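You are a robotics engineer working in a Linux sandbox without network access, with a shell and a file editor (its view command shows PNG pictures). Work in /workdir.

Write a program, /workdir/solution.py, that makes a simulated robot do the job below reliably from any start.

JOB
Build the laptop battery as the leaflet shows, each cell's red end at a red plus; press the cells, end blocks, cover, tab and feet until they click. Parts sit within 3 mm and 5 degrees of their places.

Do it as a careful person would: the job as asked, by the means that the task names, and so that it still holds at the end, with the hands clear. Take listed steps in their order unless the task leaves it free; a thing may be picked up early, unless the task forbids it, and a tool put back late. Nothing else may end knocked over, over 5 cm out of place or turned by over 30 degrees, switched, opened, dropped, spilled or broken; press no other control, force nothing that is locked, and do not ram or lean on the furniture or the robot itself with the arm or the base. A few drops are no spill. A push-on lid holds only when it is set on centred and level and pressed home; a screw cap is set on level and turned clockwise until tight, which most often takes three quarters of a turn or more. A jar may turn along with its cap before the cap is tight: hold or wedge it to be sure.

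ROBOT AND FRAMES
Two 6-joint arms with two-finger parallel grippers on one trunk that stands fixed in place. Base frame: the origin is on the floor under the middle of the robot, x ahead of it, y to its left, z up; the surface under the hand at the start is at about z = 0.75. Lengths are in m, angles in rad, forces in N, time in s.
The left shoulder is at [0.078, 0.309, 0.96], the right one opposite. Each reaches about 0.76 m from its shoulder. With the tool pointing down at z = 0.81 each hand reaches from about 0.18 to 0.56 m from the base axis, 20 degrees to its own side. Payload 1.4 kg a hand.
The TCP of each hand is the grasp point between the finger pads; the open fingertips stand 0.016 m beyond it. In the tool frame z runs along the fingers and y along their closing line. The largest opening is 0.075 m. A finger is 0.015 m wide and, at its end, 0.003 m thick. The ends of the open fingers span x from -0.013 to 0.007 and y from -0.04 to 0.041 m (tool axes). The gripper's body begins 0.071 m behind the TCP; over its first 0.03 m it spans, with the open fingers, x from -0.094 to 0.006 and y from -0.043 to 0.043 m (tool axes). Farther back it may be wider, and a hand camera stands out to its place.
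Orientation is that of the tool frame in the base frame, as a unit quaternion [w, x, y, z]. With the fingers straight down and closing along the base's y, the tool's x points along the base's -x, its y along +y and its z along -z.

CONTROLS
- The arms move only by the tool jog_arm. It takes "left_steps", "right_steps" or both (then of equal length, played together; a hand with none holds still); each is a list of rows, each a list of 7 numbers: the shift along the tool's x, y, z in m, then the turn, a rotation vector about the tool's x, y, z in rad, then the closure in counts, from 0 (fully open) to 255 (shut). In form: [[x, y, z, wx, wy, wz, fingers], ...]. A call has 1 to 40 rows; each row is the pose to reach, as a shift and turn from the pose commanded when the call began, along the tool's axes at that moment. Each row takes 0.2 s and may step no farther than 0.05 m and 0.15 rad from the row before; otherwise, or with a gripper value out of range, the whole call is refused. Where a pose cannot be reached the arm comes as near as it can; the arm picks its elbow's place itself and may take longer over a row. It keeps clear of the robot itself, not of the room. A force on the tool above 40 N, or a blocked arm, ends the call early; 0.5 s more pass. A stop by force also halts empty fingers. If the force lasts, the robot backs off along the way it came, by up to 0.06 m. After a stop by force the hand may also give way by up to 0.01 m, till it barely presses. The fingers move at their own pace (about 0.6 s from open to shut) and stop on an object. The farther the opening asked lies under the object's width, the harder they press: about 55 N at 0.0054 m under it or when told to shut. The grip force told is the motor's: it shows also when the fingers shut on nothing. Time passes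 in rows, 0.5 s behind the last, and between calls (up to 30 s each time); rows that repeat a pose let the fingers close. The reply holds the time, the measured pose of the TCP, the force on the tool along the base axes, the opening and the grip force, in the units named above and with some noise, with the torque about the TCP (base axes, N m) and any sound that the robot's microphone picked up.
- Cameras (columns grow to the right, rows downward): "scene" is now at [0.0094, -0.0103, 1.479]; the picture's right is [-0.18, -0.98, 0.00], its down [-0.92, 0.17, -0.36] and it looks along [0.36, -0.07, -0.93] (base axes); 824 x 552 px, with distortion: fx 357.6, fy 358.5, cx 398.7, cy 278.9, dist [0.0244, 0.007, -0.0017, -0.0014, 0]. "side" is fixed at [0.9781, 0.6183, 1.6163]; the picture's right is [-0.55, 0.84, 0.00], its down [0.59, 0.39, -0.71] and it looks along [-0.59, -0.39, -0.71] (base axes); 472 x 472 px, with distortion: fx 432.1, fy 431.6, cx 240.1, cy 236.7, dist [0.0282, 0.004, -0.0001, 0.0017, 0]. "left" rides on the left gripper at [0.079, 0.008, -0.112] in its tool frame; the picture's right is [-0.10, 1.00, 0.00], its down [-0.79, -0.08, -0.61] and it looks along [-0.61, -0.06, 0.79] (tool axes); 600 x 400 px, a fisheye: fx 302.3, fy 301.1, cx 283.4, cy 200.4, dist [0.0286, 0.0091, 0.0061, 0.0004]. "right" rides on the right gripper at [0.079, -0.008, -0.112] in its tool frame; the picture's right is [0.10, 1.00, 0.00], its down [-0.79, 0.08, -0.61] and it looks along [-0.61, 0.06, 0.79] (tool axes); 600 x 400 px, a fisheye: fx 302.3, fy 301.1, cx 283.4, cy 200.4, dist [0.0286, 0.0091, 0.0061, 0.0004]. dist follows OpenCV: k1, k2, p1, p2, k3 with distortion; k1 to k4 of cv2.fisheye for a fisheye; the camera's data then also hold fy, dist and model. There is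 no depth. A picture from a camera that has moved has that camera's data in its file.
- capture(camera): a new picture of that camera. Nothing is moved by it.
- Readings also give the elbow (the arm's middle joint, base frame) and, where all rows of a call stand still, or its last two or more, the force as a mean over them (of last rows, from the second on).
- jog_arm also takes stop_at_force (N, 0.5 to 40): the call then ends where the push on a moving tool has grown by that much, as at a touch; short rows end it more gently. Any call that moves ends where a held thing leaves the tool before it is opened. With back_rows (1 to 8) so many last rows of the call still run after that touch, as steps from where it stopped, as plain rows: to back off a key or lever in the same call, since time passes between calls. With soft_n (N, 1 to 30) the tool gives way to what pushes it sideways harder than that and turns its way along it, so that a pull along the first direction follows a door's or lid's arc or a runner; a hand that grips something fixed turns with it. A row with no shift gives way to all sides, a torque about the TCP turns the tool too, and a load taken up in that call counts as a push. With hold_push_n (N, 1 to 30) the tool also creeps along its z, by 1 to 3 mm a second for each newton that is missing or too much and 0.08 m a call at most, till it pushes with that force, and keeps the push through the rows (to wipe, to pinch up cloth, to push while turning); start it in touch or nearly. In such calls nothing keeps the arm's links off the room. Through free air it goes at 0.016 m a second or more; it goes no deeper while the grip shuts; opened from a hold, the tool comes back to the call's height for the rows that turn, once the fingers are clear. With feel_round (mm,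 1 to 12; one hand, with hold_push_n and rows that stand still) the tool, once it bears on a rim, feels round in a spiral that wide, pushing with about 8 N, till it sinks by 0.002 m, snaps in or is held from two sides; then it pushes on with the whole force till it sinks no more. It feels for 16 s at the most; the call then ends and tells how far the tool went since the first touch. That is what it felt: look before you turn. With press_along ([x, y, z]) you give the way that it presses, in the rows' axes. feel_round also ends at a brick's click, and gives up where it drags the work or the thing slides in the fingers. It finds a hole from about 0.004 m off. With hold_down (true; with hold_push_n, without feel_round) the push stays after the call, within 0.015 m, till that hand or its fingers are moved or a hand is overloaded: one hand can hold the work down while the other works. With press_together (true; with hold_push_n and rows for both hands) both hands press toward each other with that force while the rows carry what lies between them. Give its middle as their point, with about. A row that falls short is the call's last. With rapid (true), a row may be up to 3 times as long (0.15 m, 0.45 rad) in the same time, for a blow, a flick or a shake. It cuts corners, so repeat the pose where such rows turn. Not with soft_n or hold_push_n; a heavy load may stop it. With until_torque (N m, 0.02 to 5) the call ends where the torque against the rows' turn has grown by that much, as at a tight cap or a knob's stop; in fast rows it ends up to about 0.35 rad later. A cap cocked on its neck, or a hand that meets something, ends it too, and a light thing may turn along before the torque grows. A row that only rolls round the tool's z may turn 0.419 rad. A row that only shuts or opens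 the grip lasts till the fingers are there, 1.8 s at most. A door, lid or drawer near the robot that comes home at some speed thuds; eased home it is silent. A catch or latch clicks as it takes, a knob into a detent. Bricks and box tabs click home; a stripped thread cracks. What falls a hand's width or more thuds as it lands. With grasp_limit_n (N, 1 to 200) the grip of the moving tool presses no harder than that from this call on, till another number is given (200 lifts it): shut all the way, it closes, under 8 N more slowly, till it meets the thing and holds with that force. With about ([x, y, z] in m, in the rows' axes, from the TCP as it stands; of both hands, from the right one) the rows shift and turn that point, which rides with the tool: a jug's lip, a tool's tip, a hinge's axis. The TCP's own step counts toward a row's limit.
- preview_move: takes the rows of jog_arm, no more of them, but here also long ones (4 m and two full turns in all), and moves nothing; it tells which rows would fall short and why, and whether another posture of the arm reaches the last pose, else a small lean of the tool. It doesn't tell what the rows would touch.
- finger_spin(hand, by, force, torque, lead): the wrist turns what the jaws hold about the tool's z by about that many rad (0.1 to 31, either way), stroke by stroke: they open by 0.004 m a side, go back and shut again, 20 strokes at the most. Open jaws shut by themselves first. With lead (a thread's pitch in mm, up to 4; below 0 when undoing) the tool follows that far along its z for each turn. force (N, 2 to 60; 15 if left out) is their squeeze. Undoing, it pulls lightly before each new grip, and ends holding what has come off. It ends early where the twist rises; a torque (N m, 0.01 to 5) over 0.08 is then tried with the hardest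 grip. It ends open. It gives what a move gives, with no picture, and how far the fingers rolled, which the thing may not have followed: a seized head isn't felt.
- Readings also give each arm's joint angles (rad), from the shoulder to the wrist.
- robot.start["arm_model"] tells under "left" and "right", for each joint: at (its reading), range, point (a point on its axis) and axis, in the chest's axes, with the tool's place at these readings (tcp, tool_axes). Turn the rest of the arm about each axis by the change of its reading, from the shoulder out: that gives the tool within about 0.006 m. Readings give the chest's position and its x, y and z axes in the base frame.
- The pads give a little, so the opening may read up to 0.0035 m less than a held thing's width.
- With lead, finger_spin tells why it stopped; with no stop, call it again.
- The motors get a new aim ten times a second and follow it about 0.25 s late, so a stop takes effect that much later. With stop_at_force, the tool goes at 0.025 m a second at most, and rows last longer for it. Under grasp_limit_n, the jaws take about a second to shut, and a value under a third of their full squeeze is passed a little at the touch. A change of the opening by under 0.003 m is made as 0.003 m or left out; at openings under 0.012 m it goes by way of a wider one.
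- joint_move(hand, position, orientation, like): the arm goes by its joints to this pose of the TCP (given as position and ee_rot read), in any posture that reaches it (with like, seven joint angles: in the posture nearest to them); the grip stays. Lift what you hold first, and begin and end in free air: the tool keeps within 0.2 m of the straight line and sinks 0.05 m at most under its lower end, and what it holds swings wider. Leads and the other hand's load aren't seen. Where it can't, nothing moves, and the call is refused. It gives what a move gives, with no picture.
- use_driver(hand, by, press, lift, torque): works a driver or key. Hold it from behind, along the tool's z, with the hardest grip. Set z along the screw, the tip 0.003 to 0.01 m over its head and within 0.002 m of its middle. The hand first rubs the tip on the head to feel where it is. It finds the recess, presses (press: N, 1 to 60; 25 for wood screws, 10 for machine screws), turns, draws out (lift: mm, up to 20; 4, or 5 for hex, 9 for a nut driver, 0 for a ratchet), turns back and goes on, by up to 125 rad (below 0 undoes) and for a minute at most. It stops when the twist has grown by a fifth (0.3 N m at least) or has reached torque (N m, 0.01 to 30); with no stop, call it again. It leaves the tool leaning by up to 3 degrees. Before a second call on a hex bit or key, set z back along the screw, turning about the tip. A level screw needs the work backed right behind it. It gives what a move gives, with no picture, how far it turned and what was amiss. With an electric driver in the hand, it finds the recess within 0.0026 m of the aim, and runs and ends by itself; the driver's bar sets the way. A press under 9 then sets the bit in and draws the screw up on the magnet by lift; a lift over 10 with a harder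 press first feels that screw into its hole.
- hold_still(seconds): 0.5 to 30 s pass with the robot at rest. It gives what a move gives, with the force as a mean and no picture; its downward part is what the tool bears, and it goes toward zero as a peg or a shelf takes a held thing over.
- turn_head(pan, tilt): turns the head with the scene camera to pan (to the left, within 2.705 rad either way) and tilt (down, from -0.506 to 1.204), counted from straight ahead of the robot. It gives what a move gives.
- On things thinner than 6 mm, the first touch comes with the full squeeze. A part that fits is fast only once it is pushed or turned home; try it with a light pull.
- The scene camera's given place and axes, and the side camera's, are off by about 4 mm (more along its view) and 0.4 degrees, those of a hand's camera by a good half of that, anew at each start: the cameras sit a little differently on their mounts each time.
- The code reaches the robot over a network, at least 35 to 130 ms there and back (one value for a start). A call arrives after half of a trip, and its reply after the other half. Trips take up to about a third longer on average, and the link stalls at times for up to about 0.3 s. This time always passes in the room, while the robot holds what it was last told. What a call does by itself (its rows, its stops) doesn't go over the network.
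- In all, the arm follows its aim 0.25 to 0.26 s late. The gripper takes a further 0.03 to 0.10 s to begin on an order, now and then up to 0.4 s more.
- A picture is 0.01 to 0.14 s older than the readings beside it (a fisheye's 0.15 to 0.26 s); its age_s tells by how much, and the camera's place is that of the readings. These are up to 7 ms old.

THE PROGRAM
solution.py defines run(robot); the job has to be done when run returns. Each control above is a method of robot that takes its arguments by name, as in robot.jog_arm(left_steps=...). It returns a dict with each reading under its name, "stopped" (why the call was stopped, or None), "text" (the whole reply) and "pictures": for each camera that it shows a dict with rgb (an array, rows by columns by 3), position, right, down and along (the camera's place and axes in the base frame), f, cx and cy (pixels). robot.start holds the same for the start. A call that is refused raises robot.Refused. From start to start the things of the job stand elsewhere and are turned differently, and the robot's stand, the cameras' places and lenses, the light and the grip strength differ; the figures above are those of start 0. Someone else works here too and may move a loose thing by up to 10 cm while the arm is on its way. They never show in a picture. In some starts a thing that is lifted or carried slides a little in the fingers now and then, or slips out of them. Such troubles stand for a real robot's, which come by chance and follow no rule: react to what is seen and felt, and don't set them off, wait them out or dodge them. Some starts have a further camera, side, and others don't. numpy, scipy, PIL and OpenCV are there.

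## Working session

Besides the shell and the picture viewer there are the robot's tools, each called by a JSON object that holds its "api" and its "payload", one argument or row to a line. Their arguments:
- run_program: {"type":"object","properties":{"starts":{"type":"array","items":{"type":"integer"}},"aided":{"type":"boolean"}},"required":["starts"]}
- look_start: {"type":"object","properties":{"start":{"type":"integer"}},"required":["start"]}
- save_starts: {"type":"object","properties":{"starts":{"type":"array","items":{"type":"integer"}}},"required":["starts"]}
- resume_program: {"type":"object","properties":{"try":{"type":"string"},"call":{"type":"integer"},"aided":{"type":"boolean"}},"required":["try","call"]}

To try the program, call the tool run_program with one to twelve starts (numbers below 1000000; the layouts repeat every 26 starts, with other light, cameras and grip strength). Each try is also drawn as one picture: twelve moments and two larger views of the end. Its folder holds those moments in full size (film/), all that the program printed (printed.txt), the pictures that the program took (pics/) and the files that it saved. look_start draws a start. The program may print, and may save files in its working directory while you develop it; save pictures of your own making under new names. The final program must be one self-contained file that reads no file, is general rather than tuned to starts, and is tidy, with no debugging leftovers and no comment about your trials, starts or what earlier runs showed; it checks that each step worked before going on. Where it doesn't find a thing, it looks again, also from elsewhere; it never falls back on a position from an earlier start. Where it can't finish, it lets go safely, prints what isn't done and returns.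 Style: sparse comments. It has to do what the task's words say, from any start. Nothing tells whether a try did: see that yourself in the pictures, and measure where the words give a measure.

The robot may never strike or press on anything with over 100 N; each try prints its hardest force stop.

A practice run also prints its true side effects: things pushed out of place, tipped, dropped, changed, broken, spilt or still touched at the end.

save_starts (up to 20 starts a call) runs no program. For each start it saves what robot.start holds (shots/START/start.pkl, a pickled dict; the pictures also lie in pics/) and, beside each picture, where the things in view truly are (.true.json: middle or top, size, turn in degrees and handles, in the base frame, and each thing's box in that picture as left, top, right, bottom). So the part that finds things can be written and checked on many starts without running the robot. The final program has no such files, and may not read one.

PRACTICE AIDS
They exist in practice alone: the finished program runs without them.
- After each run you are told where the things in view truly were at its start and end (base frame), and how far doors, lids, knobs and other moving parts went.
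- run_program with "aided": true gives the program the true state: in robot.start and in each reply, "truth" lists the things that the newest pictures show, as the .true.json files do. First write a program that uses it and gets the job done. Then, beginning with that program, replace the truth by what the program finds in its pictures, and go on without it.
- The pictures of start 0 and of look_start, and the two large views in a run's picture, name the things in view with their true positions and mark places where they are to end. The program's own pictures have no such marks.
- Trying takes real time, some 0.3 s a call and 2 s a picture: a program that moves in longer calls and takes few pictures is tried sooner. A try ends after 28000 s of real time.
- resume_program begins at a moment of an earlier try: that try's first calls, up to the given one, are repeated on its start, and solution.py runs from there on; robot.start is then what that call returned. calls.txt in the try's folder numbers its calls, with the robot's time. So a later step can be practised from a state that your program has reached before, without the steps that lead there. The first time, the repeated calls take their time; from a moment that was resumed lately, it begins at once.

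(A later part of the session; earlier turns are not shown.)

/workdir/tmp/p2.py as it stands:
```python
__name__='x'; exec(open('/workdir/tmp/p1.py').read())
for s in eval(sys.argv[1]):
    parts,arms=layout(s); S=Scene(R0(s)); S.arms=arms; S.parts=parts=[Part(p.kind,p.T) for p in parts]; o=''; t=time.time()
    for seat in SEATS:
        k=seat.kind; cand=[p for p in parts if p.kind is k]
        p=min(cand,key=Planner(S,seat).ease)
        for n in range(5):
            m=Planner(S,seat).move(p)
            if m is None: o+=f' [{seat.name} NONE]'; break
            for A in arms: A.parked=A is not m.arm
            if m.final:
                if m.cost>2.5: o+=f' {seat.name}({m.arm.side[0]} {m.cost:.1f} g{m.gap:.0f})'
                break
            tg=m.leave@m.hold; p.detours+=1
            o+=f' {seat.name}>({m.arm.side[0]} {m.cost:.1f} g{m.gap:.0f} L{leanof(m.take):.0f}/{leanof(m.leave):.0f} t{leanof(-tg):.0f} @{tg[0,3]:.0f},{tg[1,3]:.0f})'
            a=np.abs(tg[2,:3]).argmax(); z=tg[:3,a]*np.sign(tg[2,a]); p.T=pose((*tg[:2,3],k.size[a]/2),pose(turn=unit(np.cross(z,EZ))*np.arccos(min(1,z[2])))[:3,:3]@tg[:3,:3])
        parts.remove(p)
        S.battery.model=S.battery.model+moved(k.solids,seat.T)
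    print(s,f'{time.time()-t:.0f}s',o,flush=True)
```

```bash
cd /workdir && timeout 550 python3 tmp/p2.py '[0,4,6,18,19,21,22,23]'
```

```text
0 7s  cutout>(r 12.9 g10 L36/36 t90 @270,-55) cutout>(r 5.8 g10 L42/43 t5 @270,-55) tab(r 2.9 g10)
4 8s  cell 6>(l 3.8 g10 L8/8 t0 @-278,-98) board(r 5.7 g10) left foot>(r 16.4 g10 L41/40 t90 @45,-55) left foot>(l 6.5 g10 L46/35 t9 @0,-115)
6 5s  gauge>(r 4.8 g10 L24/8 t0 @180,-115) cell 3(l 2.6 g10) cell 5(l 2.8 g10) cell 6>(l 5.7 g6 L25/16 t0 @-278,-40) board(r 4.3 g10)
18 6s  gauge>(r 4.7 g10 L0/0 t0 @180,-115) contact block(r 4.6 g10) cell 3(l 3.9 g10) cell 5>(l 3.4 g10 L0/0 t0 @-278,-98) cell 6>(l 4.1 g10 L10/8 t0 @-278,-40) board(r 2.9 g10)
19 8s  gauge(r 2.8 g10) cell 2>(l 5.1 g10 L6/0 t0 @-182,-98) cell 3>(l 4.7 g10 L12/12 t0 @-182,-98) cell 5>(l 4.6 g10 L13/4 t0 @-278,-98) cell 6>(l 7.2 g10 L30/28 t0 @-225,-115) right foot>(r 8.7 g10 L43/45 t23 @180,-10)
21 8s  cell 2(r 3.9 g10) cell 3>(l 3.9 g10 L4/4 t0 @-182,-98) cell 5>(l 3.5 g10 L4/4 t0 @-182,-98) cell 6>(l 6.8 g10 L38/32 t0 @-225,-115)
22 8s  cell 3(r 3.2 g10) cell 5>(l 3.7 g10 L6/0 t0 @-278,-98) cell 6>(l 3.7 g10 L0/0 t0 @-182,-98) board(r 12.7 g10)
23 8s  gauge>(r 19.5 g10 L16/25 t9 @180,-10) left foot>(r 4.0 g10 L20/20 t0 @135,-115) right foot>(l 17.8 g10 L42/39 t9 @90,-115)
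```

```bash
cd /workdir && cat src/80_scene.py
```

```text
# ---------------------------------------------------------------- keeping track of the bench

SWEEP = [(x, y, 0) for x in (340, 220, 90, -40, -180, -300) for y in (50, -120)]
SHELL_HANDLES = np.array([(100 * s, 29.5 * t, 4) for s, t in SIDES] + [(134.2, 0, 4), (-134.2, 0, 4)])
SHELL_NORMALS = np.array([t * EY for _, t in SIDES] + [EX, -EX])


def sliding(shift, turn_deg):
    """The covariance of something that stays flat on its support."""
    return spread((shift, shift, shift / 20), (turn_deg / 20, turn_deg / 20, turn_deg))


def align_widely(view, model, T, others):
    """The fit near the pose, unless one farther off is clearly better."""
    near = far = align(view, model, T, spread(1, 0.4), others)
    for size in (2, 1):
        far = align(view, model, far.T, spread((3, 4, 2), (3, 1, 1.5)) * size ** 2, others)
    return far if far.score > near.score + 0.05 else near


class Scene:
    """What lies where, as the cameras show it. One arm works at a time while the other is parked."""

    def __init__(self, robot):
        self.robot, self.arms = robot, [Arm(robot, side) for side in ("right", "left")]
        self.table, *fittings = bench_solids()
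        self.bench = Body(fittings, np.eye(4), np.zeros((6, 6)))
        self.battery = Body(shell_solids(), np.eye(4), sliding(0.5, 0.2))
        self.wanted, self.parts, self.doubts, self.blocked = [seat.kind for seat in SEATS], [], [], []

    @property
    def fixed(self):
        return [self.table] + CLUTTER + self.bench.solids + self.battery.solids

    @property
    def free_height(self):
        return 14 + max(22, *(solid.corners[:, 2].max() for solid in self.battery.solids + self.loose()))

    def loose(self, but=None):
        return [part.hull for part in self.parts if part is not but]

    def park(self, but=None):
        for arm in self.arms:
            if arm is not but and not arm.parked:
                arm.cruise(arm.ready, self.free_height + 10)
                arm.swing(arm.parking)
                arm.parked = True

    def reach(self, arm, T):
        """Brings the tool to a pose from above."""
        self.park(arm)
        if arm.parked:
            arm.swing(arm.ready)
        arm.parked, rise = False, max(self.free_height - arm.lowest(T), 0)
        arm.cruise(arm.joints_for(raised(T, rise * (rise > 4))), self.free_height)
        if rise > 4:
            arm.go(T, 10)

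    def head_view(self):
        """The head camera's view, placed by the mat and the shell, and the work frame in the base frame."""
        self.park()
        picture = self.robot.capture(camera="scene")["pictures"]["scene"]
        view = View(picture, told_pose(picture))
        frame = find_mat(view)
        view.T = inv(frame) @ view.T
        fit = align(view, self.bench.model + self.battery.solids, np.eye(4), spread(6, (0.4, 0.4, 1.5)), [self.table])
        view.T, frame = inv(fit.T) @ view.T, frame @ fit.T
        view.hide([PLATFORM.moved(inv(frame))], 3)
        note("head view", fit.score, view=view)
        if fit.score < 0.2:
            raise Trouble("the mat is not in sight")
        return view, pose((*frame[:2, 3], MAT_HEIGHT), EZ * np.arctan2(frame[1, 0], frame[0, 0]))

    def get_bearings(self, pan):
        for arm in self.arms:
            arm.swing(arm.parking)
            arm.parked = True
        self.robot.turn_head(pan=pan, tilt=1.05)
        view, frame = self.head_view()
        self.parts = []
        self.adopt(self.chart(view), self.wanted)
        for arm in self.arms:
            arm.calibration = Calibration(arm.chain, frame)
        for arm in self.arms[::-1]:
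            view = self.calibrate(arm)
        self.check_polarity(view)

    def calibrate(self, arm):
        self.park(arm)
        for i, (x, y, z, twist, lean) in enumerate(((170, -70, 85, 0, -10), (170, -50, 70, -55, 0), (110, -30, 65, 40, 10))):
            T, cost = arm.pointing(np.array([x * arm.chain.sign, y, z]), (0, 0, 0), twist * arm.chain.sign, lean)
            if np.isfinite(cost):
                self.reach(arm, T)
                view = self.look(arm, first=i == 0)
        return view

    def check_polarity(self, view):
        """Turns the plan round if the red pluses lie at the other end of the bays."""
        marks = apply(self.battery.T, [[(x + side, y, FLOOR) for x, y in BAYS] for side in (24, -24)])
        rgb, seen = view.sample(view.project(marks))
        plus, minus = np.sum(tone(rgb)[..., 1] * seen.all(0), 1)
        note("polarity", plus, minus, seen.all(0).sum())
        if minus > plus + 1:
            self.battery.T = self.battery.T @ turned(EZ, np.pi)

    def look(self, arm, first=False):
        """A hand camera's view; the bench and the battery in it correct the arm's calibration."""
        view = arm.picture()
        if first:
            arm.mount = arm.fit_mount(view)
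            view.T = arm.tool @ arm.mount
        before = arm.tool  # dbg
        rest = [self.table] + CLUTTER + self.loose() + arm.held_solids
        self.battery.cov = self.battery.cov + sliding(0.15, 0.05)
        arm.relocate(view, self.bench.solids, self.battery.solids, rest)
        fits = []  # dbg
        for body, other in itertools.permutations((self.bench, self.battery)):
            arm.register(view, body, other.solids + rest)
            fits.append(arm.last_fit)  # dbg
        note("look", arm.side[0], *(f"{f.score:.2f}/{f.count}" for f in fits), offset(arm.tool, before), view=view)
        return view

    def aim(self, place, in_tool, twists=(0,), **posture):
        """The arm that best puts a point of its tool on the place, and its pose."""
        options = [(arm, *arm.pointing(place, in_tool, twist, **posture), twist) for arm in self.arms for twist in twists]
        arm, T, cost, _ = min(options, key=lambda option: option[2] + 0.6 * option[0].parked + abs(option[3]) / 150)
        if not np.isfinite(cost):
            raise OutOfReach("a place is out of reach")
        return arm, T

    def look_at(self, place, in_tool, twists=(0, -50, 50, -90, 90), **posture):
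        arm, T = self.aim(np.r_[max(place[0], -275), place[1:]], in_tool, twists, **posture)
        arm.opening = OPEN
        self.reach(arm, raised(T, max(self.free_height - arm.lowest(T), 0)))
        return self.look(arm)

    def forget(self, part, place):
        self.parts.remove(part)
        self.doubts.append((part.kind, place))

    def doubted(self, kind, place):
        return any(kind is other and norm(place[:2] - there[:2]) < 12 for other, there in self.doubts)

    def chart(self, view):
        """The view's chart, without the fixed things that could be mistaken for parts."""
        chart, landmarks = Chart(view), [solid for solid in self.bench.solids if solid.colour == CREAM] + self.battery.solids
        if chart.close:
            chart.explain(landmarks)
        chart.leave_out([LEAFLET] + landmarks * (not chart.close))
        chart.seen = chart.clear
        return chart

    def adopt(self, chart, kinds):
        """Adds such parts as the chart shows; they may displace small pale guesses that no close look has borne out."""
        sure = [part.hull for part in self.parts if part.sure or part.kind in kinds or part.kind not in (FOOT, GAUGE)]
        for kind, T in find_parts(chart, kinds, sure, self.doubted):
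            self.parts.append(Part(kind, T))
            note("found", kind.name, T, truth=kind)

    def survey(self):
        """Lists the parts anew with the head camera, except those that a close look has borne out."""
        chart = self.chart(self.head_view()[0])
        self.parts, missing = [part for part in self.parts if part.sure], list(self.wanted)
        for part in self.parts + [arm.load for arm in self.arms if arm.load]:
            if part.kind in missing:
                missing.remove(part.kind)
        self.adopt(chart, missing)

    def scan(self, place, kind):
        """Looks for one more part of the kind with a hand camera, from high above the place."""
        self.adopt(self.chart(self.look_at(np.array(place), (-10, 0, 120))), [kind])

    def search(self, kind):
        """Looks for a part with the head camera, then with the hand cameras all over the bench."""
        if sum(other is kind for other, _ in self.doubts) < 4:
            self.survey()
        for place in SWEEP:
            if not self.count(kind):
                self.scan(place, kind)
        if not self.count(kind):
            self.doubts = []
            raise Trouble(f"no {kind.name} is to be seen")

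    def count(self, kind):
        return sum(part.kind is kind for part in self.parts)

    def by_battery(self, part):
        return clearance(apply(part.T, part.kind.points) * (1, 1, 0), [cuboid((*2 * SHELL_HALF, 50)).moved(self.battery.T)]) < 8

    def chart_of(self, part, view):
        chart = self.chart(view)
        chart.leave_out([other.hull for other in self.parts if other is not part and (other.sure or norm(other.place - part.place) > 12)])
        return chart

    def measure(self, part, view):
        """Finds how the part lies from this view and the earlier ones, and tells whether there is a trace of it."""
        kind = part.kind
        chart = self.chart_of(part, view)
        part.charts.append(chart)
        fit = locate(kind, part.charts, part.place)
        propped = self.by_battery(part) or len(part.missed) > 1
        if propped:
            heights = relief(self.bench.solids + self.battery.solids + [other.hull for other in self.parts if other.sure and other is not part])
            fit = max((search_propped(kind, part.charts, T, heights) for T in (fit.T, part.T)), key=lambda fit: fit.score)
        note("measure", kind.name, fit.score / fit.count, chart.shows(kind, fit.T), fit.T, truth=kind)
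        part.sure = chart.shows(kind, fit.T) or propped and self.shows(chart, part, fit.T)
        if clearance(fit.T[None, :3, 3], self.battery.solids) < -3 or not (part.sure or fit.score > 0.2 * fit.count):
            return False
        part.T = right_way_up(part, fit.T)
        lengthwise = np.r_[part.T[:3, 0] * kind.size[0] / 50, 0, 0, 0]
        self.refine(part, view, (spread(1.5, 3) if propped else spread((1, 1, 0.3), (1, 1, 2))) + np.outer(lengthwise, lengthwise))
        return True

    def refine(self, part, view, cov):
        """Fits the part's edges near its pose, and tells whether it is there."""
        fit = align(view, part.model, part.T, cov, self.fixed + self.loose(part), 2.0)
        there = fit.score > 0.38 or fit.score > 0.2 and self.shows(self.chart_of(part, view), part, fit.T)
        note("refine", part.kind.name, f"{fit.score:.2f}/{fit.count}", there, fit.T, truth=part.kind)
        if there and plausible(offset(fit.T, part.T), cov):
            part.T = fit.T
        return there

    def shows(self, chart, part, T):
        """Whether the part shows at that pose, so far as nothing hides it."""
        sight = apply(T, part.kind.points) - chart.eye
        return chart.shows(part.kind, T, cast(self.fixed + self.loose(part), chart.eye, unit(sight))[0] > norm(sight) - 3)

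    def inspect(self, part):
        """Measures a part from above, and from the side too unless it lies plainly flat. Forgets it if it is not there."""
        expected = part.place
        for _ in range(2):
            part.charts, place = [], part.place
            there = self.measure(part, self.look_at(place, (35, 0, 60)))
            if norm(part.place - place) < 15:
                break
        if there and (part.T[2, 2] < 0.99 or part.missed or not part.sure or self.by_battery(part)):
            with contextlib.suppress(OutOfReach):
                there = self.measure(part, self.look_at(part.place, (0, 0, 55), (-45, 45)))
        if there and part.sure:
            self.parts = [other for other in self.parts if other.sure or part.hull.distance(other.place[None])[0] > 0]
            return True
        self.forget(part, expected)
        self.adopt(part.charts[0], [part.kind])
        return False

    @property
    def shell_home(self):
        return turned(EZ, np.pi * (self.battery.T[0, 0] < 0))

    def shell_astray(self, view):
        """The shell's pose if it seems to ride on one of its brackets, else None."""
        fittings = [solid for solid in self.bench.model if solid.middle[2] > 0]
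        rest = [self.table, *CLUTTER, *self.loose(), *(solid for solid in self.bench.model if solid not in fittings)]
        bench = align_widely(view, fittings, np.eye(4), self.battery.solids + rest)
        shell = align_widely(view, self.battery.model, self.battery.T, fittings + rest)
        T = inv(bench.T) @ shell.T
        shifts = apply(T, SHELL_HANDLES) - apply(self.shell_home, SHELL_HANDLES)
        note("shell", *(f"{fit.score:.2f}/{fit.count}" for fit in (bench, shell)), T)
        sure = min(bench.score, shell.score) > 0.35 and bench.count > 40 and shell.count > 250
        return T if sure and np.any(np.abs(shifts) > (4, 4, 3.5)) else None
```

{"api": "run_program", "payload": {
  "starts": [112,113,114,115,116,122,123,125,126,127,134,136],
  "aided": true
}}

```text
start 112: the program ran to its end; ended at 815 s after 428 calls; force stops 0; side effects: none; picture: runs/047_start112/film.png
truly, at the start (base frame, m): red protection board middle [0.556, -0.22, 0.769], turned -114.0 degrees; yellow thermal cutout middle [0.369, -0.302, 0.759], turned 151.0 degrees; green round cell middle [0.404, 0.321, 0.769], turned 105.0 degrees; green round cell middle [0.436, 0.227, 0.769], turned 86.0 degrees; green round cell middle [0.5, 0.319, 0.769], turned 86.0 degrees; green round cell middle [0.493, 0.223, 0.769], turned -94.0 degrees; green round cell middle [0.615, 0.317, 0.759], turned 84.0 degrees; green round cell middle [0.551, 0.219, 0.769], turned -94.0 degrees; blue contact block middle [0.363, -0.259, 0.767], turned 170.0 degrees; white charge gauge middle [0.487, -0.337, 0.757], turned 37.0 degrees; black battery cover middle [0.423, 0.046, 0.768], turned -94.0 degrees; orange release tab middle [0.345, 0.034, 0.755], turned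 92.0 degrees; grey battery foot middle [0.351, -0.18, 0.762], turned 70.0 degrees; grey battery foot middle [0.478, -0.184, 0.765], turned 109.0 degrees; battery mat board middle [0.481, 0.042, 0.758], turned -94.0 degrees; grey battery shell middle [0.521, 0.039, 0.768], turned -94.0 degrees
truly, at the end (base frame, m): red protection board middle [0.523, 0.069, 0.772], turned -93.0 degrees; yellow thermal cutout middle [0.517, -0.029, 0.772], turned 86.0 degrees; green round cell middle [0.503, 0.04, 0.772], turned -94.0 degrees; green round cell middle [0.508, 0.109, 0.772], turned -94.0 degrees; green round cell middle [0.533, -0.031, 0.772], turned -94.0 degrees; green round cell middle [0.543, 0.106, 0.772], turned -94.0 degrees; green round cell middle [0.499, -0.029, 0.772], turned -93.0 degrees; green round cell middle [0.538, 0.037, 0.772], turned -94.0 degrees; blue contact block middle [0.513, -0.077, 0.773], turned 86.0 degrees; white charge gauge middle [0.528, 0.154, 0.773], turned -93.0 degrees; black battery cover middle [0.521, 0.039, 0.779], turned -94.0 degrees; orange release tab middle [0.534, 0.038, 0.79], turned 86.0 degrees; grey battery foot middle [0.526, 0.12, 0.79], turned 87.0 degrees; grey battery foot middle [0.515, -0.043, 0.79], turned 84.0 degrees; battery leaflet middle [0.56, 0.623, 0.883], turned -74.0 degrees
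truly, parts that move: f five key slides from 0 (shut) to 2 (open) mm: -0 at the start, -0 to -0 on the way, -0 at the end; f four key slides from 0 (shut) to 2 (open) mm: -0 at the start, -0 to -0 on the way, -0 at the end; louder button slides from 0 (shut) to 1 (open) mm: -0 at the start, -0 to -0 on the way, -0 at the end; quieter button slides from 0 (shut) to 1 (open) mm: -0 at the start, -0 to -0 on the way, -0 at the end; fan wheel turns from 0 (shut) to 360 (open) degrees: -0 at the start, -0 to -0 on the way, -0 at the end; f two key slides from 0 (shut) to 2 (open) mm: -0 at the start, -0 to -0 on the way, -0 at the end; f one key slides from 0 (shut) to 2 (open) mm: -0 at the start, -0 to -0 on the way, -0 at the end; mute button slides from 0 (shut) to 1 (open) mm: -0 at the start, -0 to -0 on the way, -0 at the end
The battery is built.
calls 428 sim s 815 MB 177 real s 923 cpu s 74

start 113: the program ran to its end; ended at 989 s after 510 calls; force stops 1, the hardest at 40 N; side effects: none; picture: runs/047_start113/film.png
truly, at the start (base frame, m): red protection board middle [0.377, -0.221, 0.759], turned -84.0 degrees; yellow thermal cutout middle [0.476, -0.419, 0.754], turned 168.0 degrees; green round cell middle [0.45, 0.195, 0.769], turned -90.0 degrees; green round cell middle [0.449, 0.099, 0.769], turned 90.0 degrees; green round cell middle [0.508, 0.194, 0.769], turned 90.0 degrees; green round cell middle [0.507, 0.098, 0.769], turned -90.0 degrees; green round cell middle [0.566, 0.194, 0.769], turned -90.0 degrees; green round cell middle [0.583, 0.152, 0.769], turned 4.0 degrees; blue contact block middle [0.496, -0.318, 0.767], turned -12.0 degrees; white charge gauge middle [0.499, -0.465, 0.757], turned -88.0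 degrees; black battery cover middle [0.448, -0.083, 0.768], turned -90.0 degrees; orange release tab middle [0.393, -0.363, 0.762], turned 135.0 degrees; grey battery foot middle [0.624, -0.359, 0.755], turned 3.0 degrees; grey battery foot middle [0.617, -0.177, 0.762], turned -99.0 degrees; battery leaflet middle [0.55, 0.501, 0.883], turned -70.0 degrees; battery mat board middle [0.506, -0.084, 0.758], turned -90.0 degrees
truly, at the end (base frame, m): red protection board middle [0.546, -0.055, 0.772], turned 90.0 degrees; yellow thermal cutout middle [0.546, -0.152, 0.772], turned -90.0 degrees; green round cell middle [0.563, -0.084, 0.773], turned -91.0 degrees; green round cell middle [0.563, -0.153, 0.772], turned -90.0 degrees; green round cell middle [0.528, -0.153, 0.772], turned -91.0 degrees; green round cell middle [0.564, -0.015, 0.772], turned -91.0 degrees; green round cell middle [0.528, -0.084, 0.772], turned -91.0 degrees; green round cell middle [0.529, -0.015, 0.772], turned -91.0 degrees; blue contact block middle [0.545, -0.2, 0.773], turned -89.0 degrees; white charge gauge middle [0.547, 0.031, 0.773], turned -92.0 degrees; black battery cover middle [0.546, -0.084, 0.779], turned -91.0 degrees; orange release tab middle [0.559, -0.084, 0.79], turned 90.0 degrees; grey battery foot middle [0.547, -0.002, 0.79], turned 90.0 degrees; grey battery foot middle [0.545, -0.166, 0.79], turned -91.0 degrees; battery leaflet middle [0.55, 0.501, 0.883], turned -70.0 degrees
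truly, parts that move: top key slides from 0 (shut) to 2 (open) mm: -0 at the start, -0 to -0 on the way, -0 at the end; f five key slides from 0 (shut) to 2 (open) mm: -0 at the start, -0 to -0 on the way, -0 at the end; f four key slides from 0 (shut) to 2 (open) mm: -0 at the start, -0 to -0 on the way, -0 at the end; louder button slides from 0 (shut) to 1 (open) mm: -0 at the start, -0 to -0 on the way, -0 at the end; quieter button slides from 0 (shut) to 1 (open) mm: -0 at the start, -0 to -0 on the way, -0 at the end; fan wheel turns from 0 (shut) to 360 (open) degrees: -0 at the start, -0 to -0 on the way, -0 at the end; f one key slides from 0 (shut) to 2 (open) mm: -0 at the start, -0 to -0 on the way, -0 at the end; power button slides from 0 (shut) to 1 (open) mm: -0 at the start, -0 to -0 on the way, -0 at the end
Trouble: the left arm stopped short: stopped in row 1 (left hand): the held thing left the tool; the commanded pose is now the measured one
The battery is built.
calls 510 sim s 989 MB 187 real s 1140 cpu s 103

start 114: the program ran to its end; ended at 771 s after 435 calls; force stops 0; side effects: none; picture: runs/047_start114/film.png
truly, at the start (base frame, m): red protection board middle [0.358, -0.353, 0.759], turned -30.0 degrees; yellow thermal cutout middle [0.308, -0.054, 0.759], turned 115.0 degrees; green round cell middle [0.36, 0.277, 0.769], turned -87.0 degrees; green round cell middle [0.366, 0.182, 0.769], turned 93.0 degrees; green round cell middle [0.418, 0.28, 0.769], turned 93.0 degrees; green round cell middle [0.423, 0.184, 0.769], turned -87.0 degrees; green round cell middle [0.504, 0.301, 0.77], turned -130.0 degrees; green round cell middle [0.481, 0.187, 0.769], turned -87.0 degrees; blue contact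 block middle [0.464, -0.348, 0.757], turned -108.0 degrees; white charge gauge middle [0.487, -0.25, 0.767], turned 135.0 degrees; black battery cover middle [0.374, 0.0, 0.768], turned -87.0 degrees; orange release tab middle [0.304, 0.008, 0.755], turned 105.0 degrees; grey battery foot middle [0.563, -0.139, 0.755], turned 103.0 degrees; grey battery foot middle [0.49, -0.161, 0.765], turned -72.0 degrees; battery leaflet middle [0.443, 0.589, 0.883], turned -67.0 degrees; battery mat board middle [0.432, 0.003, 0.758], turned -87.0 degrees
truly, at the end (base frame, m): red protection board middle [0.471, 0.035, 0.772], turned 93.0 degrees; yellow thermal cutout middle [0.475, -0.063, 0.772], turned 93.0 degrees; green round cell middle [0.492, -0.063, 0.772], turned -87.0 degrees; green round cell middle [0.458, -0.065, 0.772], turned -88.0 degrees; green round cell middle [0.454, 0.004, 0.772], turned -87.0 degrees; green round cell middle [0.486, 0.074, 0.772], turned -87.0 degrees; green round cell middle [0.451, 0.073, 0.772], turned -88.0 degrees; green round cell middle [0.489, 0.005, 0.772], turned -87.0 degrees; blue contact block middle [0.477, -0.111, 0.773], turned -87.0 degrees; white charge gauge middle [0.466, 0.12, 0.773], turned -87.0 degrees; black battery cover middle [0.472, 0.005, 0.779], turned -87.0 degrees; orange release tab middle [0.485, 0.005, 0.79], turned 94.0 degrees; grey battery foot middle [0.476, -0.077, 0.79], turned 93.0 degrees; grey battery foot middle [0.468, 0.087, 0.79], turned -88.0 degrees; battery leaflet middle [0.443, 0.589, 0.883], turned -67.0 degrees; top key middle [0.574, 0.368, 0.774], slid to -0.0 (shut 0.0, open 0.002)
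truly, parts that move: top key slides from 0 (shut) to 2 (open) mm: -0 at the start, -0 to -0 on the way, -0 at the end; prt key slides from 0 (shut) to 2 (open) mm: -0 at the start, -0 to -0 on the way, -0 at the end; power button slides from 0 (shut) to 1 (open) mm: -0 at the start, -0 to -0 on the way, -0 at the end; f five key slides from 0 (shut) to 2 (open) mm: -0 at the start, -0 to -0 on the way, -0 at the end; louder button slides from 0 (shut) to 1 (open) mm: -0 at the start, -0 to -0 on the way, -0 at the end; quieter button slides from 0 (shut) to 1 (open) mm: -0 at the start, -0 to -0 on the way, -0 at the end; ins key slides from 0 (shut) to 2 (open) mm: -0 at the start, -0 to -0 on the way, -0 at the end; fan wheel turns from 0 (shut) to 360 (open) degrees: -0 at the start, -0 to -0 on the way, -0 at the end
The battery is built.
calls 435 sim s 771 MB 173 real s 911 cpu s 78

start 115: the program ran to its end; ended at 923 s after 482 calls; force stops 0; side effects: none; picture: runs/047_start115/film.png
truly, at the start (base frame, m): red protection board middle [0.515, -0.38, 0.759], turned -37.0 degrees; yellow thermal cutout middle [0.385, -0.248, 0.759], turned -41.0 degrees; green round cell middle [0.463, 0.278, 0.769], turned -91.0 degrees; green round cell middle [0.461, 0.182, 0.769], turned 89.0 degrees; green round cell middle [0.521, 0.277, 0.769], turned 89.0 degrees; green round cell middle [0.519, 0.181, 0.769], turned -91.0 degrees; green round cell middle [0.616, 0.273, 0.769], turned -75.0 degrees; green round cell middle [0.577, 0.18, 0.769], turned -91.0 degrees; blue contact block middle [0.616, -0.058, 0.767], turned -165.0 degrees; white charge gauge middle [0.495, -0.263, 0.767], turned 25.0 degrees; black battery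 cover middle [0.458, 0.0, 0.768], turned -91.0 degrees; orange release tab middle [0.412, -0.372, 0.755], turned -21.0 degrees; grey battery foot middle [0.379, -0.315, 0.755], turned 164.0 degrees; grey battery foot middle [0.384, -0.155, 0.755], turned 130.0 degrees; battery leaflet middle [0.571, 0.595, 0.883], turned -73.0 degrees; battery mat board middle [0.516, -0.001, 0.758], turned -91.0 degrees
truly, at the end (base frame, m): red protection board middle [0.557, 0.029, 0.772], turned 88.0 degrees; yellow thermal cutout middle [0.555, -0.069, 0.772], turned -92.0 degrees; green round cell middle [0.575, 0.068, 0.772], turned -91.0 degrees; green round cell middle [0.539, 0.0, 0.772], turned -91.0 degrees; green round cell middle [0.538, -0.069, 0.772], turned -92.0 degrees; green round cell middle [0.572, -0.07, 0.772], turned -92.0 degrees; green round cell middle [0.574, -0.001, 0.772], turned -91.0 degrees; green round cell middle [0.54, 0.069, 0.772], turned -91.0 degrees; blue contact block middle [0.554, -0.116, 0.773], turned -91.0 degrees; white charge gauge middle [0.559, 0.115, 0.773], turned -91.0 degrees; black battery cover middle [0.556, -0.001, 0.779], turned -91.0 degrees; orange release tab middle [0.569, -0.001, 0.79], turned -92.0 degrees; grey battery foot middle [0.554, -0.083, 0.79], turned 88.0 degrees; grey battery foot middle [0.558, 0.081, 0.79], turned 88.0 degrees; battery leaflet middle [0.571, 0.595, 0.883], turned -73.0 degrees
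truly, parts that move: top key slides from 0 (shut) to 2 (open) mm: -0 at the start, -0 to -0 on the way, -0 at the end; f five key slides from 0 (shut) to 2 (open) mm: -0 at the start, -0 to -0 on the way, -0 at the end; f four key slides from 0 (shut) to 2 (open) mm: -0 at the start, -0 to -0 on the way, -0 at the end; louder button slides from 0 (shut) to 1 (open) mm: -0 at the start, -0 to -0 on the way, -0 at the end; quieter button slides from 0 (shut) to 1 (open) mm: -0 at the start, -0 to -0 on the way, -0 at the end; fan wheel turns from 0 (shut) to 360 (open) degrees: -0 at the start, -0 to -0 on the way, -0 at the end; f two key slides from 0 (shut) to 2 (open) mm: -0 at the start, -0 to -0 on the way, -0 at the end; f one key slides from 0 (shut) to 2 (open) mm: -0 at the start, -0 to -0 on the way, -0 at the end
Trouble: the cell is not under the fingers
Trouble: the grasp of the cell failed
The battery is built.
calls 482 sim s 923 MB 196 real s 1044 cpu s 108

start 116: the program ran to its end; ended at 780 s after 419 calls; force stops 0; side effects: none; picture: runs/047_start116/film.png
truly, at the start (base frame, m): red protection board middle [0.562, -0.261, 0.769], turned 104.0 degrees; yellow thermal cutout middle [0.582, -0.015, 0.759], turned -47.0 degrees; green round cell middle [0.345, 0.31, 0.769], turned -80.0 degrees; green round cell middle [0.332, 0.205, 0.77], turned 13.0 degrees; green round cell middle [0.403, 0.32, 0.769], turned 100.0 degrees; green round cell middle [0.419, 0.225, 0.769], turned -80.0 degrees; green round cell middle [0.481, 0.329, 0.769], turned -70.0 degrees; green round cell middle [0.476, 0.235, 0.769], turned -80.0 degrees; blue contact block middle [0.491, -0.153, 0.767], turned 154.0 degrees;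 white charge gauge middle [0.41, -0.339, 0.757], turned -170.0 degrees; black battery cover middle [0.387, 0.024, 0.768], turned 113.0 degrees; orange release tab middle [0.362, -0.159, 0.755], turned -150.0 degrees; grey battery foot middle [0.457, -0.345, 0.755], turned 149.0 degrees; grey battery foot middle [0.531, -0.324, 0.755], turned 54.0 degrees; battery mat board middle [0.45, 0.046, 0.758], turned -80.0 degrees; grey battery shell middle [0.489, 0.052, 0.768], turned -80.0 degrees
truly, at the end (base frame, m): red protection board middle [0.485, 0.082, 0.772], turned -80.0 degrees; yellow thermal cutout middle [0.501, -0.014, 0.772], turned -80.0 degrees; green round cell middle [0.46, 0.118, 0.772], turned -80.0 degrees; green round cell middle [0.484, -0.018, 0.772], turned -81.0 degrees; green round cell middle [0.472, 0.05, 0.772], turned -80.0 degrees; green round cell middle [0.506, 0.056, 0.772], turned -80.0 degrees; green round cell middle [0.495, 0.124, 0.772], turned -80.0 degrees; green round cell middle [0.518, -0.012, 0.772], turned -81.0 degrees; blue contact block middle [0.509, -0.061, 0.773], turned -80.0 degrees; white charge gauge middle [0.47, 0.167, 0.773], turned -81.0 degrees; black battery cover middle [0.489, 0.053, 0.779], turned -80.0 degrees; orange release tab middle [0.502, 0.055, 0.79], turned -80.0 degrees; grey battery foot middle [0.475, 0.134, 0.79], turned 98.0 degrees; grey battery foot middle [0.503, -0.028, 0.79], turned 101.0 degrees; battery leaflet middle [0.39, 0.629, 0.883], turned -60.0 degrees; top key middle [0.546, 0.426, 0.774], slid to -0.0 (shut 0.0, open 0.002)
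truly, parts that move: top key slides from 0 (shut) to 2 (open) mm: -0 at the start, -0 to -0 on the way, -0 at the end; scr key slides from 0 (shut) to 2 (open) mm: -0 at the start, -0 to -0 on the way, -0 at the end; prt key slides from 0 (shut) to 2 (open) mm: -0 at the start, -0 to -0 on the way, -0 at the end; f five key slides from 0 (shut) to 2 (open) mm: -0 at the start, -0 to -0 on the way, -0 at the end; f four key slides from 0 (shut) to 2 (open) mm: -0 at the start, -0 to -0 on the way, -0 at the end; louder button slides from 0 (shut) to 1 (open) mm: -0 at the start, -0 to -0 on the way, -0 at the end; quieter button slides from 0 (shut) to 1 (open) mm: -0 at the start, -0 to -0 on the way, -0 at the end; num key slides from 0 (shut) to 2 (open) mm: -0 at the start, -0 to -0 on the way, -0 at the end
The battery is built.
calls 419 sim s 780 MB 173 real s 925 cpu s 72

start 122: the program ran to its end; ended at 995 s after 507 calls; force stops 0; side effects: none; picture: runs/047_start122/film.png
truly, at the start (base frame, m): red protection board middle [0.596, -0.349, 0.759], turned -6.0 degrees; yellow thermal cutout middle [0.476, -0.369, 0.759], turned 43.0 degrees; green round cell middle [0.433, 0.283, 0.771], turned -172.0 degrees; green round cell middle [0.451, 0.169, 0.769], turned 96.0 degrees; green round cell middle [0.499, 0.27, 0.769], turned 96.0 degrees; green round cell middle [0.509, 0.175, 0.769], turned -84.0 degrees; green round cell middle [0.556, 0.306, 0.77], turned 131.0 degrees; green round cell middle [0.56, 0.236, 0.769], turned 5.0 degrees; blue contact block middle [0.636, -0.129, 0.767], turned -177.0 degrees; white charge gauge middle [0.529, -0.205, 0.767], turned 100.0 degrees; black battery cover middle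 [0.469, -0.012, 0.768], turned -84.0 degrees; orange release tab middle [0.534, -0.288, 0.765], turned 152.0 degrees; grey battery foot middle [0.588, -0.259, 0.765], turned 26.0 degrees; grey battery foot middle [0.412, -0.182, 0.755], turned -175.0 degrees; battery leaflet middle [0.509, 0.58, 0.883], turned -64.0 degrees; top key middle [0.65, 0.366, 0.774], slid to -0.0 (shut 0.0, open 0.002)
truly, at the end (base frame, m): red protection board middle [0.565, 0.028, 0.772], turned 96.0 degrees; yellow thermal cutout middle [0.574, -0.07, 0.772], turned 96.0 degrees; green round cell middle [0.585, 0.0, 0.772], turned -84.0 degrees; green round cell middle [0.55, -0.004, 0.772], turned -84.0 degrees; green round cell middle [0.544, 0.065, 0.772], turned -84.0 degrees; green round cell middle [0.578, 0.068, 0.772], turned -85.0 degrees; green round cell middle [0.557, -0.073, 0.772], turned -85.0 degrees; green round cell middle [0.592, -0.069, 0.772], turned -85.0 degrees; blue contact block middle [0.579, -0.117, 0.773], turned 96.0 degrees; white charge gauge middle [0.556, 0.113, 0.773], turned 95.0 degrees; black battery cover middle [0.568, -0.002, 0.779], turned -84.0 degrees; orange release tab middle [0.581, -0.001, 0.79], turned 95.0 degrees; grey battery foot middle [0.576, -0.084, 0.79], turned 96.0 degrees; grey battery foot middle [0.559, 0.079, 0.79], turned -84.0 degrees; battery leaflet middle [0.508, 0.581, 0.883], turned -64.0 degrees
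truly, parts that move: top key slides from 0 (shut) to 2 (open) mm: -0 at the start, -0 to -0 on the way, -0 at the end; brk key slides from 0 (shut) to 2 (open) mm: -0 at the start, -0 to -0 on the way, -0 at the end; f five key slides from 0 (shut) to 2 (open) mm: -0 at the start, -0 to -0 on the way, -0 at the end; f four key slides from 0 (shut) to 2 (open) mm: -0 at the start, -0 to -0 on the way, -0 at the end; louder button slides from 0 (shut) to 1 (open) mm: -0 at the start, -0 to -0 on the way, -0 at the end; quieter button slides from 0 (shut) to 1 (open) mm: -0 at the start, -0 to -0 on the way, -0 at the end; f two key slides from 0 (shut) to 2 (open) mm: -0 at the start, -0 to -0 on the way, -0 at the end; f one key slides from 0 (shut) to 2 (open) mm: -0 at the start, -0 to -0 on the way, -0 at the end
Trouble: the right arm stopped short: stopped in row 4 (right hand): the held thing left the tool; the commanded pose is now the measured one
Trouble: the left arm stopped short: stopped in row 4 (left hand): the held thing left the tool; the commanded pose is now the measured one
The battery is built.
calls 507 sim s 995 MB 187 real s 1120 cpu s 105

start 123: the program ran to its end; ended at 1227 s after 651 calls; force stops 0; side effects: none; picture: runs/047_start123/film.png
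truly, at the start (base frame, m): red protection board middle [0.429, -0.423, 0.768], turned -89.0 degrees; yellow thermal cutout middle [0.511, -0.279, 0.769], turned -169.0 degrees; green round cell middle [0.53, 0.163, 0.771], turned 61.0 degrees; green round cell middle [0.52, 0.082, 0.769], turned 84.0 degrees; green round cell middle [0.588, 0.171, 0.769], turned 84.0 degrees; green round cell middle [0.578, 0.076, 0.769], turned -96.0 degrees; green round cell middle [0.638, 0.181, 0.771], turned -133.0 degrees; green round cell middle [0.636, 0.07, 0.769], turned -96.0 degrees; blue contact block middle [0.587, -0.445, 0.757], turned -110.0 degrees; white charge gauge middle [0.484, -0.442, 0.757], turned -119.0 degrees; black battery cover middle [0.502, -0.1, 0.768], turned -96.0 degrees; orange release tab middle [0.42, -0.188, 0.755], turned -128.0 degrees; grey battery foot middle [0.531, -0.386, 0.765], turned 109.0 degrees; grey battery foot middle [0.661, -0.207, 0.763], turned 126.0 degrees; battery leaflet middle [0.657, 0.47, 0.883], turned -76.0 degrees; battery mat board middle [0.56, -0.105, 0.758], turned -96.0 degrees
truly, at the end (base frame, m): red protection board middle [0.603, -0.08, 0.772], turned -96.0 degrees; yellow thermal cutout middle [0.593, -0.178, 0.772], turned -96.0 degrees; green round cell middle [0.59, -0.04, 0.772], turned -96.0 degrees; green round cell middle [0.61, -0.18, 0.772], turned -95.0 degrees; green round cell middle [0.583, -0.108, 0.772], turned -95.0 degrees; green round cell middle [0.624, -0.043, 0.772], turned -95.0 degrees; green round cell middle [0.576, -0.177, 0.772], turned -96.0 degrees; green round cell middle [0.617, -0.112, 0.772], turned -96.0 degrees; blue contact block middle [0.588, -0.225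, 0.773], turned -97.0 degrees; white charge gauge middle [0.611, 0.005, 0.773], turned -97.0 degrees; black battery cover middle [0.6, -0.11, 0.779], turned -96.0 degrees; orange release tab middle [0.613, -0.111, 0.79], turned -96.0 degrees; grey battery foot middle [0.608, -0.028, 0.79], turned 82.0 degrees; grey battery foot middle [0.592, -0.192, 0.79], turned -98.0 degrees
truly, parts that move: power button slides from 0 (shut) to 1 (open) mm: -0 at the start, -0 to -0 on the way, -0 at the end; f five key slides from 0 (shut) to 2 (open) mm: -0 at the start, -0 to -0 on the way, -0 at the end; louder button slides from 0 (shut) to 1 (open) mm: -0 at the start, -0 to -0 on the way, -0 at the end; quieter button slides from 0 (shut) to 1 (open) mm: -0 at the start, -0 to -0 on the way, -0 at the end; fan wheel turns from 0 (shut) to 360 (open) degrees: -0 at the start, -0 to -0 on the way, -0 at the end; f two key slides from 0 (shut) to 2 (open) mm: -0 at the start, -0 to -0 on the way, -0 at the end; f one key slides from 0 (shut) to 2 (open) mm: -0 at the start, -0 to -0 on the way, -0 at the end; f six key slides from 0 (shut) to 2 (open) mm: -0 at the start, -0 to -0 on the way, -0 at the end
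Trouble: the right hand cannot reach
Trouble: the right arm stopped short: stopped in row 5 (right hand): the held thing left the tool; the commanded pose is now the measured one
Trouble: the contact block does not go in
Trouble: the grasp of the foot failed
The battery is built.
calls 651 sim s 1226 MB 203 real s 1426 cpu s 143

start 125: the program ran to its end; ended at 979 s after 530 calls; force stops 0; side effects: none; picture: runs/047_start125/film.png
truly, at the start (base frame, m): red protection board middle [0.576, -0.393, 0.769], turned 39.0 degrees; yellow thermal cutout middle [0.389, -0.276, 0.765], turned 178.0 degrees; green round cell middle [0.432, 0.188, 0.769], turned 81.0 degrees; green round cell middle [0.461, 0.059, 0.769], turned 87.0 degrees; green round cell middle [0.523, 0.152, 0.769], turned 87.0 degrees; green round cell middle [0.519, 0.057, 0.769], turned -93.0 degrees; green round cell middle [0.61, 0.179, 0.769], turned -43.0 degrees; green round cell middle [0.598, 0.065, 0.769], turned 109.0 degrees; blue contact block middle [0.375, -0.463, 0.757], turned 61.0 degrees; white charge gauge middle [0.389, -0.168, 0.762], turned -89.0 degrees; black battery cover middle [0.453, -0.123, 0.768], turned -93.0 degrees; orange release tab middle [0.392, -0.362, 0.763], turned 22.0 degrees; grey battery foot middle [0.514, -0.481, 0.755], turned -157.0 degrees; grey battery foot middle [0.402, -0.325, 0.765], turned 176.0 degrees; battery leaflet middle [0.576, 0.458, 0.883], turned -73.0 degrees; battery mat board middle [0.511, -0.125, 0.758], turned -93.0 degrees
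truly, at the end (base frame, m): red protection board middle [0.552, -0.097, 0.772], turned 88.0 degrees; yellow thermal cutout middle [0.548, -0.195, 0.772], turned 88.0 degrees; green round cell middle [0.565, -0.197, 0.772], turned -93.0 degrees; green round cell middle [0.568, -0.128, 0.772], turned -93.0 degrees; green round cell middle [0.533, -0.127, 0.772], turned -93.0 degrees; green round cell middle [0.571, -0.059, 0.772], turned -92.0 degrees; green round cell middle [0.536, -0.058, 0.772], turned -93.0 degrees; green round cell middle [0.53, -0.196, 0.772], turned -93.0 degrees; blue contact block middle [0.546, -0.243, 0.773], turned 87.0 degrees; white charge gauge middle [0.556, -0.012, 0.773], turned -92.0 degrees; black battery cover middle [0.551, -0.127, 0.779], turned -93.0 degrees; orange release tab middle [0.564, -0.128, 0.79], turned -93.0 degrees; grey battery foot middle [0.547, -0.209, 0.79], turned -94.0 degrees; grey battery foot middle [0.554, -0.046, 0.79], turned -94.0 degrees; battery leaflet middle [0.576, 0.458, 0.883], turned -73.0 degrees
truly, parts that move: f five key slides from 0 (shut) to 2 (open) mm: -0 at the start, -0 to -0 on the way, -0 at the end; f four key slides from 0 (shut) to 2 (open) mm: -0 at the start, -0 to -0 on the way, -0 at the end; louder button slides from 0 (shut) to 1 (open) mm: -0 at the start, -0 to -0 on the way, -0 at the end; quieter button slides from 0 (shut) to 1 (open) mm: -0 at the start, -0 to -0 on the way, -0 at the end; f two key slides from 0 (shut) to 2 (open) mm: -0 at the start, -0 to -0 on the way, -0 at the end; f one key slides from 0 (shut) to 2 (open) mm: -0 at the start, -0 to -0 on the way, -0 at the end; fan wheel turns from 0 (shut) to 360 (open) degrees: -0 at the start, -0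 to -0 on the way, -0 at the end; power button slides from 0 (shut) to 1 (open) mm: -0 at the start, -0 to -0 on the way, -0 at the end
Trouble: the left arm stopped short: stopped in row 4 (left hand): the held thing left the tool; the commanded pose is now the measured one
Trouble: something is in the way of the right hand
The battery is built.
calls 530 sim s 979 MB 191 real s 1136 cpu s 107

start 126: the program ran to its end; ended at 888 s after 448 calls; force stops 0; side effects: none; picture: runs/047_start126/film.png
truly, at the start (base frame, m): red protection board middle [0.615, -0.104, 0.76], turned -100.0 degrees; yellow thermal cutout middle [0.381, -0.328, 0.769], turned -17.0 degrees; green round cell middle [0.518, 0.155, 0.769], turned -111.0 degrees; green round cell middle [0.474, 0.082, 0.769], turned 81.0 degrees; green round cell middle [0.546, 0.168, 0.769], turned 81.0 degrees; green round cell middle [0.531, 0.073, 0.769], turned -99.0 degrees; green round cell middle [0.603, 0.159, 0.769], turned -99.0 degrees; green round cell middle [0.588, 0.064, 0.769], turned -99.0 degrees; blue contact block middle [0.484, -0.48, 0.757], turned -83.0 degrees; white charge gauge middle [0.567, -0.437, 0.763], turned 86.0 degrees; black battery cover middle [0.445, -0.098, 0.768], turned -99.0 degrees; orange release tab middle [0.361, -0.263, 0.761], turned -145.0 degrees; grey battery foot middle [0.337, -0.457, 0.755], turned -166.0 degrees; grey battery foot middle [0.407, -0.468, 0.755], turned 71.0 degrees; battery mat board middle [0.502, -0.107, 0.758], turned -99.0 degrees; grey battery shell middle [0.542, -0.113, 0.768], turned -99.0 degrees
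truly, at the end (base frame, m): red protection board middle [0.546, -0.084, 0.772], turned -99.0 degrees; yellow thermal cutout middle [0.531, -0.181, 0.772], turned -100.0 degrees; green round cell middle [0.548, -0.184, 0.772], turned -99.0 degrees; green round cell middle [0.514, -0.179, 0.772], turned -98.0 degrees; green round cell middle [0.524, -0.111, 0.772], turned -100.0 degrees; green round cell middle [0.569, -0.048, 0.772], turned -99.0 degrees; green round cell middle [0.535, -0.043, 0.772], turned -99.0 degrees; green round cell middle [0.559, -0.116, 0.772], turned -99.0 degrees; blue contact block middle [0.523, -0.228, 0.773], turned 81.0 degrees; white charge gauge middle [0.56, 0.001, 0.773], turned 79.0 degrees; black battery cover middle [0.541, -0.113, 0.779], turned -99.0 degrees; orange release tab middle [0.554, -0.116, 0.79], turned -101.0 degrees; grey battery foot middle [0.555, -0.033, 0.79], turned -100.0 degrees; grey battery foot middle [0.528, -0.194, 0.79], turned 81.0 degrees; battery leaflet middle [0.633, 0.465, 0.883], turned -79.0 degrees
truly, parts that move: f five key slides from 0 (shut) to 2 (open) mm: -0 at the start, -0 to -0 on the way, -0 at the end; f four key slides from 0 (shut) to 2 (open) mm: -0 at the start, -0 to -0 on the way, -0 at the end; louder button slides from 0 (shut) to 1 (open) mm: -0 at the start, -0 to -0 on the way, -0 at the end; quieter button slides from 0 (shut) to 1 (open) mm: -0 at the start, -0 to -0 on the way, -0 at the end; fan wheel turns from 0 (shut) to 360 (open) degrees: -0 at the start, -0 to -0 on the way, -0 at the end; f one key slides from 0 (shut) to 2 (open) mm: -0 at the start, -0 to -0 on the way, -0 at the end; power button slides from 0 (shut) to 1 (open) mm: -0 at the start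, -0 to -0 on the way, -0 at the end; f six key slides from 0 (shut) to 2 (open) mm: -0 at the start, -0 to -0 on the way, -0 at the end
The battery is built.
calls 448 sim s 888 MB 189 real s 1030 cpu s 108

start 127: the program ran to its end; ended at 1217 s after 628 calls; force stops 0; side effects: none; picture: runs/047_start127/film.png
truly, at the start (base frame, m): red protection board middle [0.468, -0.092, 0.769], turned 18.0 degrees; yellow thermal cutout middle [0.492, -0.276, 0.759], turned 154.0 degrees; green round cell middle [0.442, 0.367, 0.769], turned -85.0 degrees; green round cell middle [0.41, 0.278, 0.769], turned -10.0 degrees; green round cell middle [0.499, 0.371, 0.769], turned 95.0 degrees; green round cell middle [0.507, 0.275, 0.769], turned -85.0 degrees; green round cell middle [0.557, 0.376, 0.769], turned -85.0 degrees; green round cell middle [0.565, 0.28, 0.769], turned -85.0 degrees; blue contact block middle [0.452, -0.226, 0.767], turned 107.0 degrees; white charge gauge middle [0.537, -0.263, 0.757], turned -8.0 degrees; black battery cover middle [0.464, 0.09, 0.768], turned -85.0 degrees; orange release tab middle [0.431, -0.148, 0.763], turned 45.0 degrees; grey battery foot middle [0.652, 0.009, 0.758], turned -54.0 degrees; grey battery foot middle [0.584, -0.282, 0.755], turned 83.0 degrees; battery mat board middle [0.522, 0.094, 0.758], turned -85.0 degrees; grey battery shell middle [0.561, 0.097, 0.768], turned -85.0 degrees
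truly, at the end (base frame, m): red protection board middle [0.559, 0.126, 0.772], turned -85.0 degrees; yellow thermal cutout middle [0.566, 0.029, 0.772], turned 95.0 degrees; green round cell middle [0.578, 0.098, 0.772], turned -85.0 degrees; green round cell middle [0.538, 0.164, 0.772], turned -87.0 degrees; green round cell middle [0.549, 0.027, 0.772], turned -85.0 degrees; green round cell middle [0.584, 0.03, 0.772], turned -85.0 degrees; green round cell middle [0.544, 0.096, 0.772], turned -85.0 degrees; green round cell middle [0.573, 0.167, 0.772], turned -86.0 degrees; blue contact block middle [0.57, -0.018, 0.773], turned 94.0 degrees; white charge gauge middle [0.552, 0.212, 0.773], turned -84.0 degrees; black battery cover middle [0.561, 0.097, 0.779], turned -86.0 degrees; orange release tab middle [0.574, 0.098, 0.79], turned 95.0 degrees; grey battery foot middle [0.567, 0.015, 0.79], turned -85.0 degrees; grey battery foot middle [0.555, 0.179, 0.79], turned -85.0 degrees; battery leaflet middle [0.517, 0.688, 0.883], turned -67.0 degrees
truly, parts that move: f five key slides from 0 (shut) to 2 (open) mm: -0 at the start, -0 to -0 on the way, -0 at the end; louder button slides from 0 (shut) to 1 (open) mm: -0 at the start, -0 to -0 on the way, -0 at the end; quieter button slides from 0 (shut) to 1 (open) mm: -0 at the start, -0 to -0 on the way, -0 at the end; fan wheel turns from 0 (shut) to 360 (open) degrees: -0 at the start, -0 to -0 on the way, -0 at the end; f two key slides from 0 (shut) to 2 (open) mm: -0 at the start, -0 to -0 on the way, -0 at the end; f one key slides from 0 (shut) to 2 (open) mm: -0 at the start, -0 to -0 on the way, -0 at the end; mute button slides from 0 (shut) to 1 (open) mm: -0 at the start, -0 to -0 on the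 way, -0 at the end; power button slides from 0 (shut) to 1 (open) mm: -0 at the start, -0 to -0 on the way, -0 at the end
Trouble: the gauge is not under the fingers
Trouble: the cell is not under the fingers
Trouble: the right hand cannot reach
Trouble: the right hand cannot reach
Trouble: the right hand cannot reach
Trouble: the right hand cannot reach
The battery is built.
calls 628 sim s 1217 MB 212 real s 1309 cpu s 171

start 134: the program ran to its end; ended at 1114 s after 563 calls; force stops 0; side effects: none; picture: runs/047_start134/film.png
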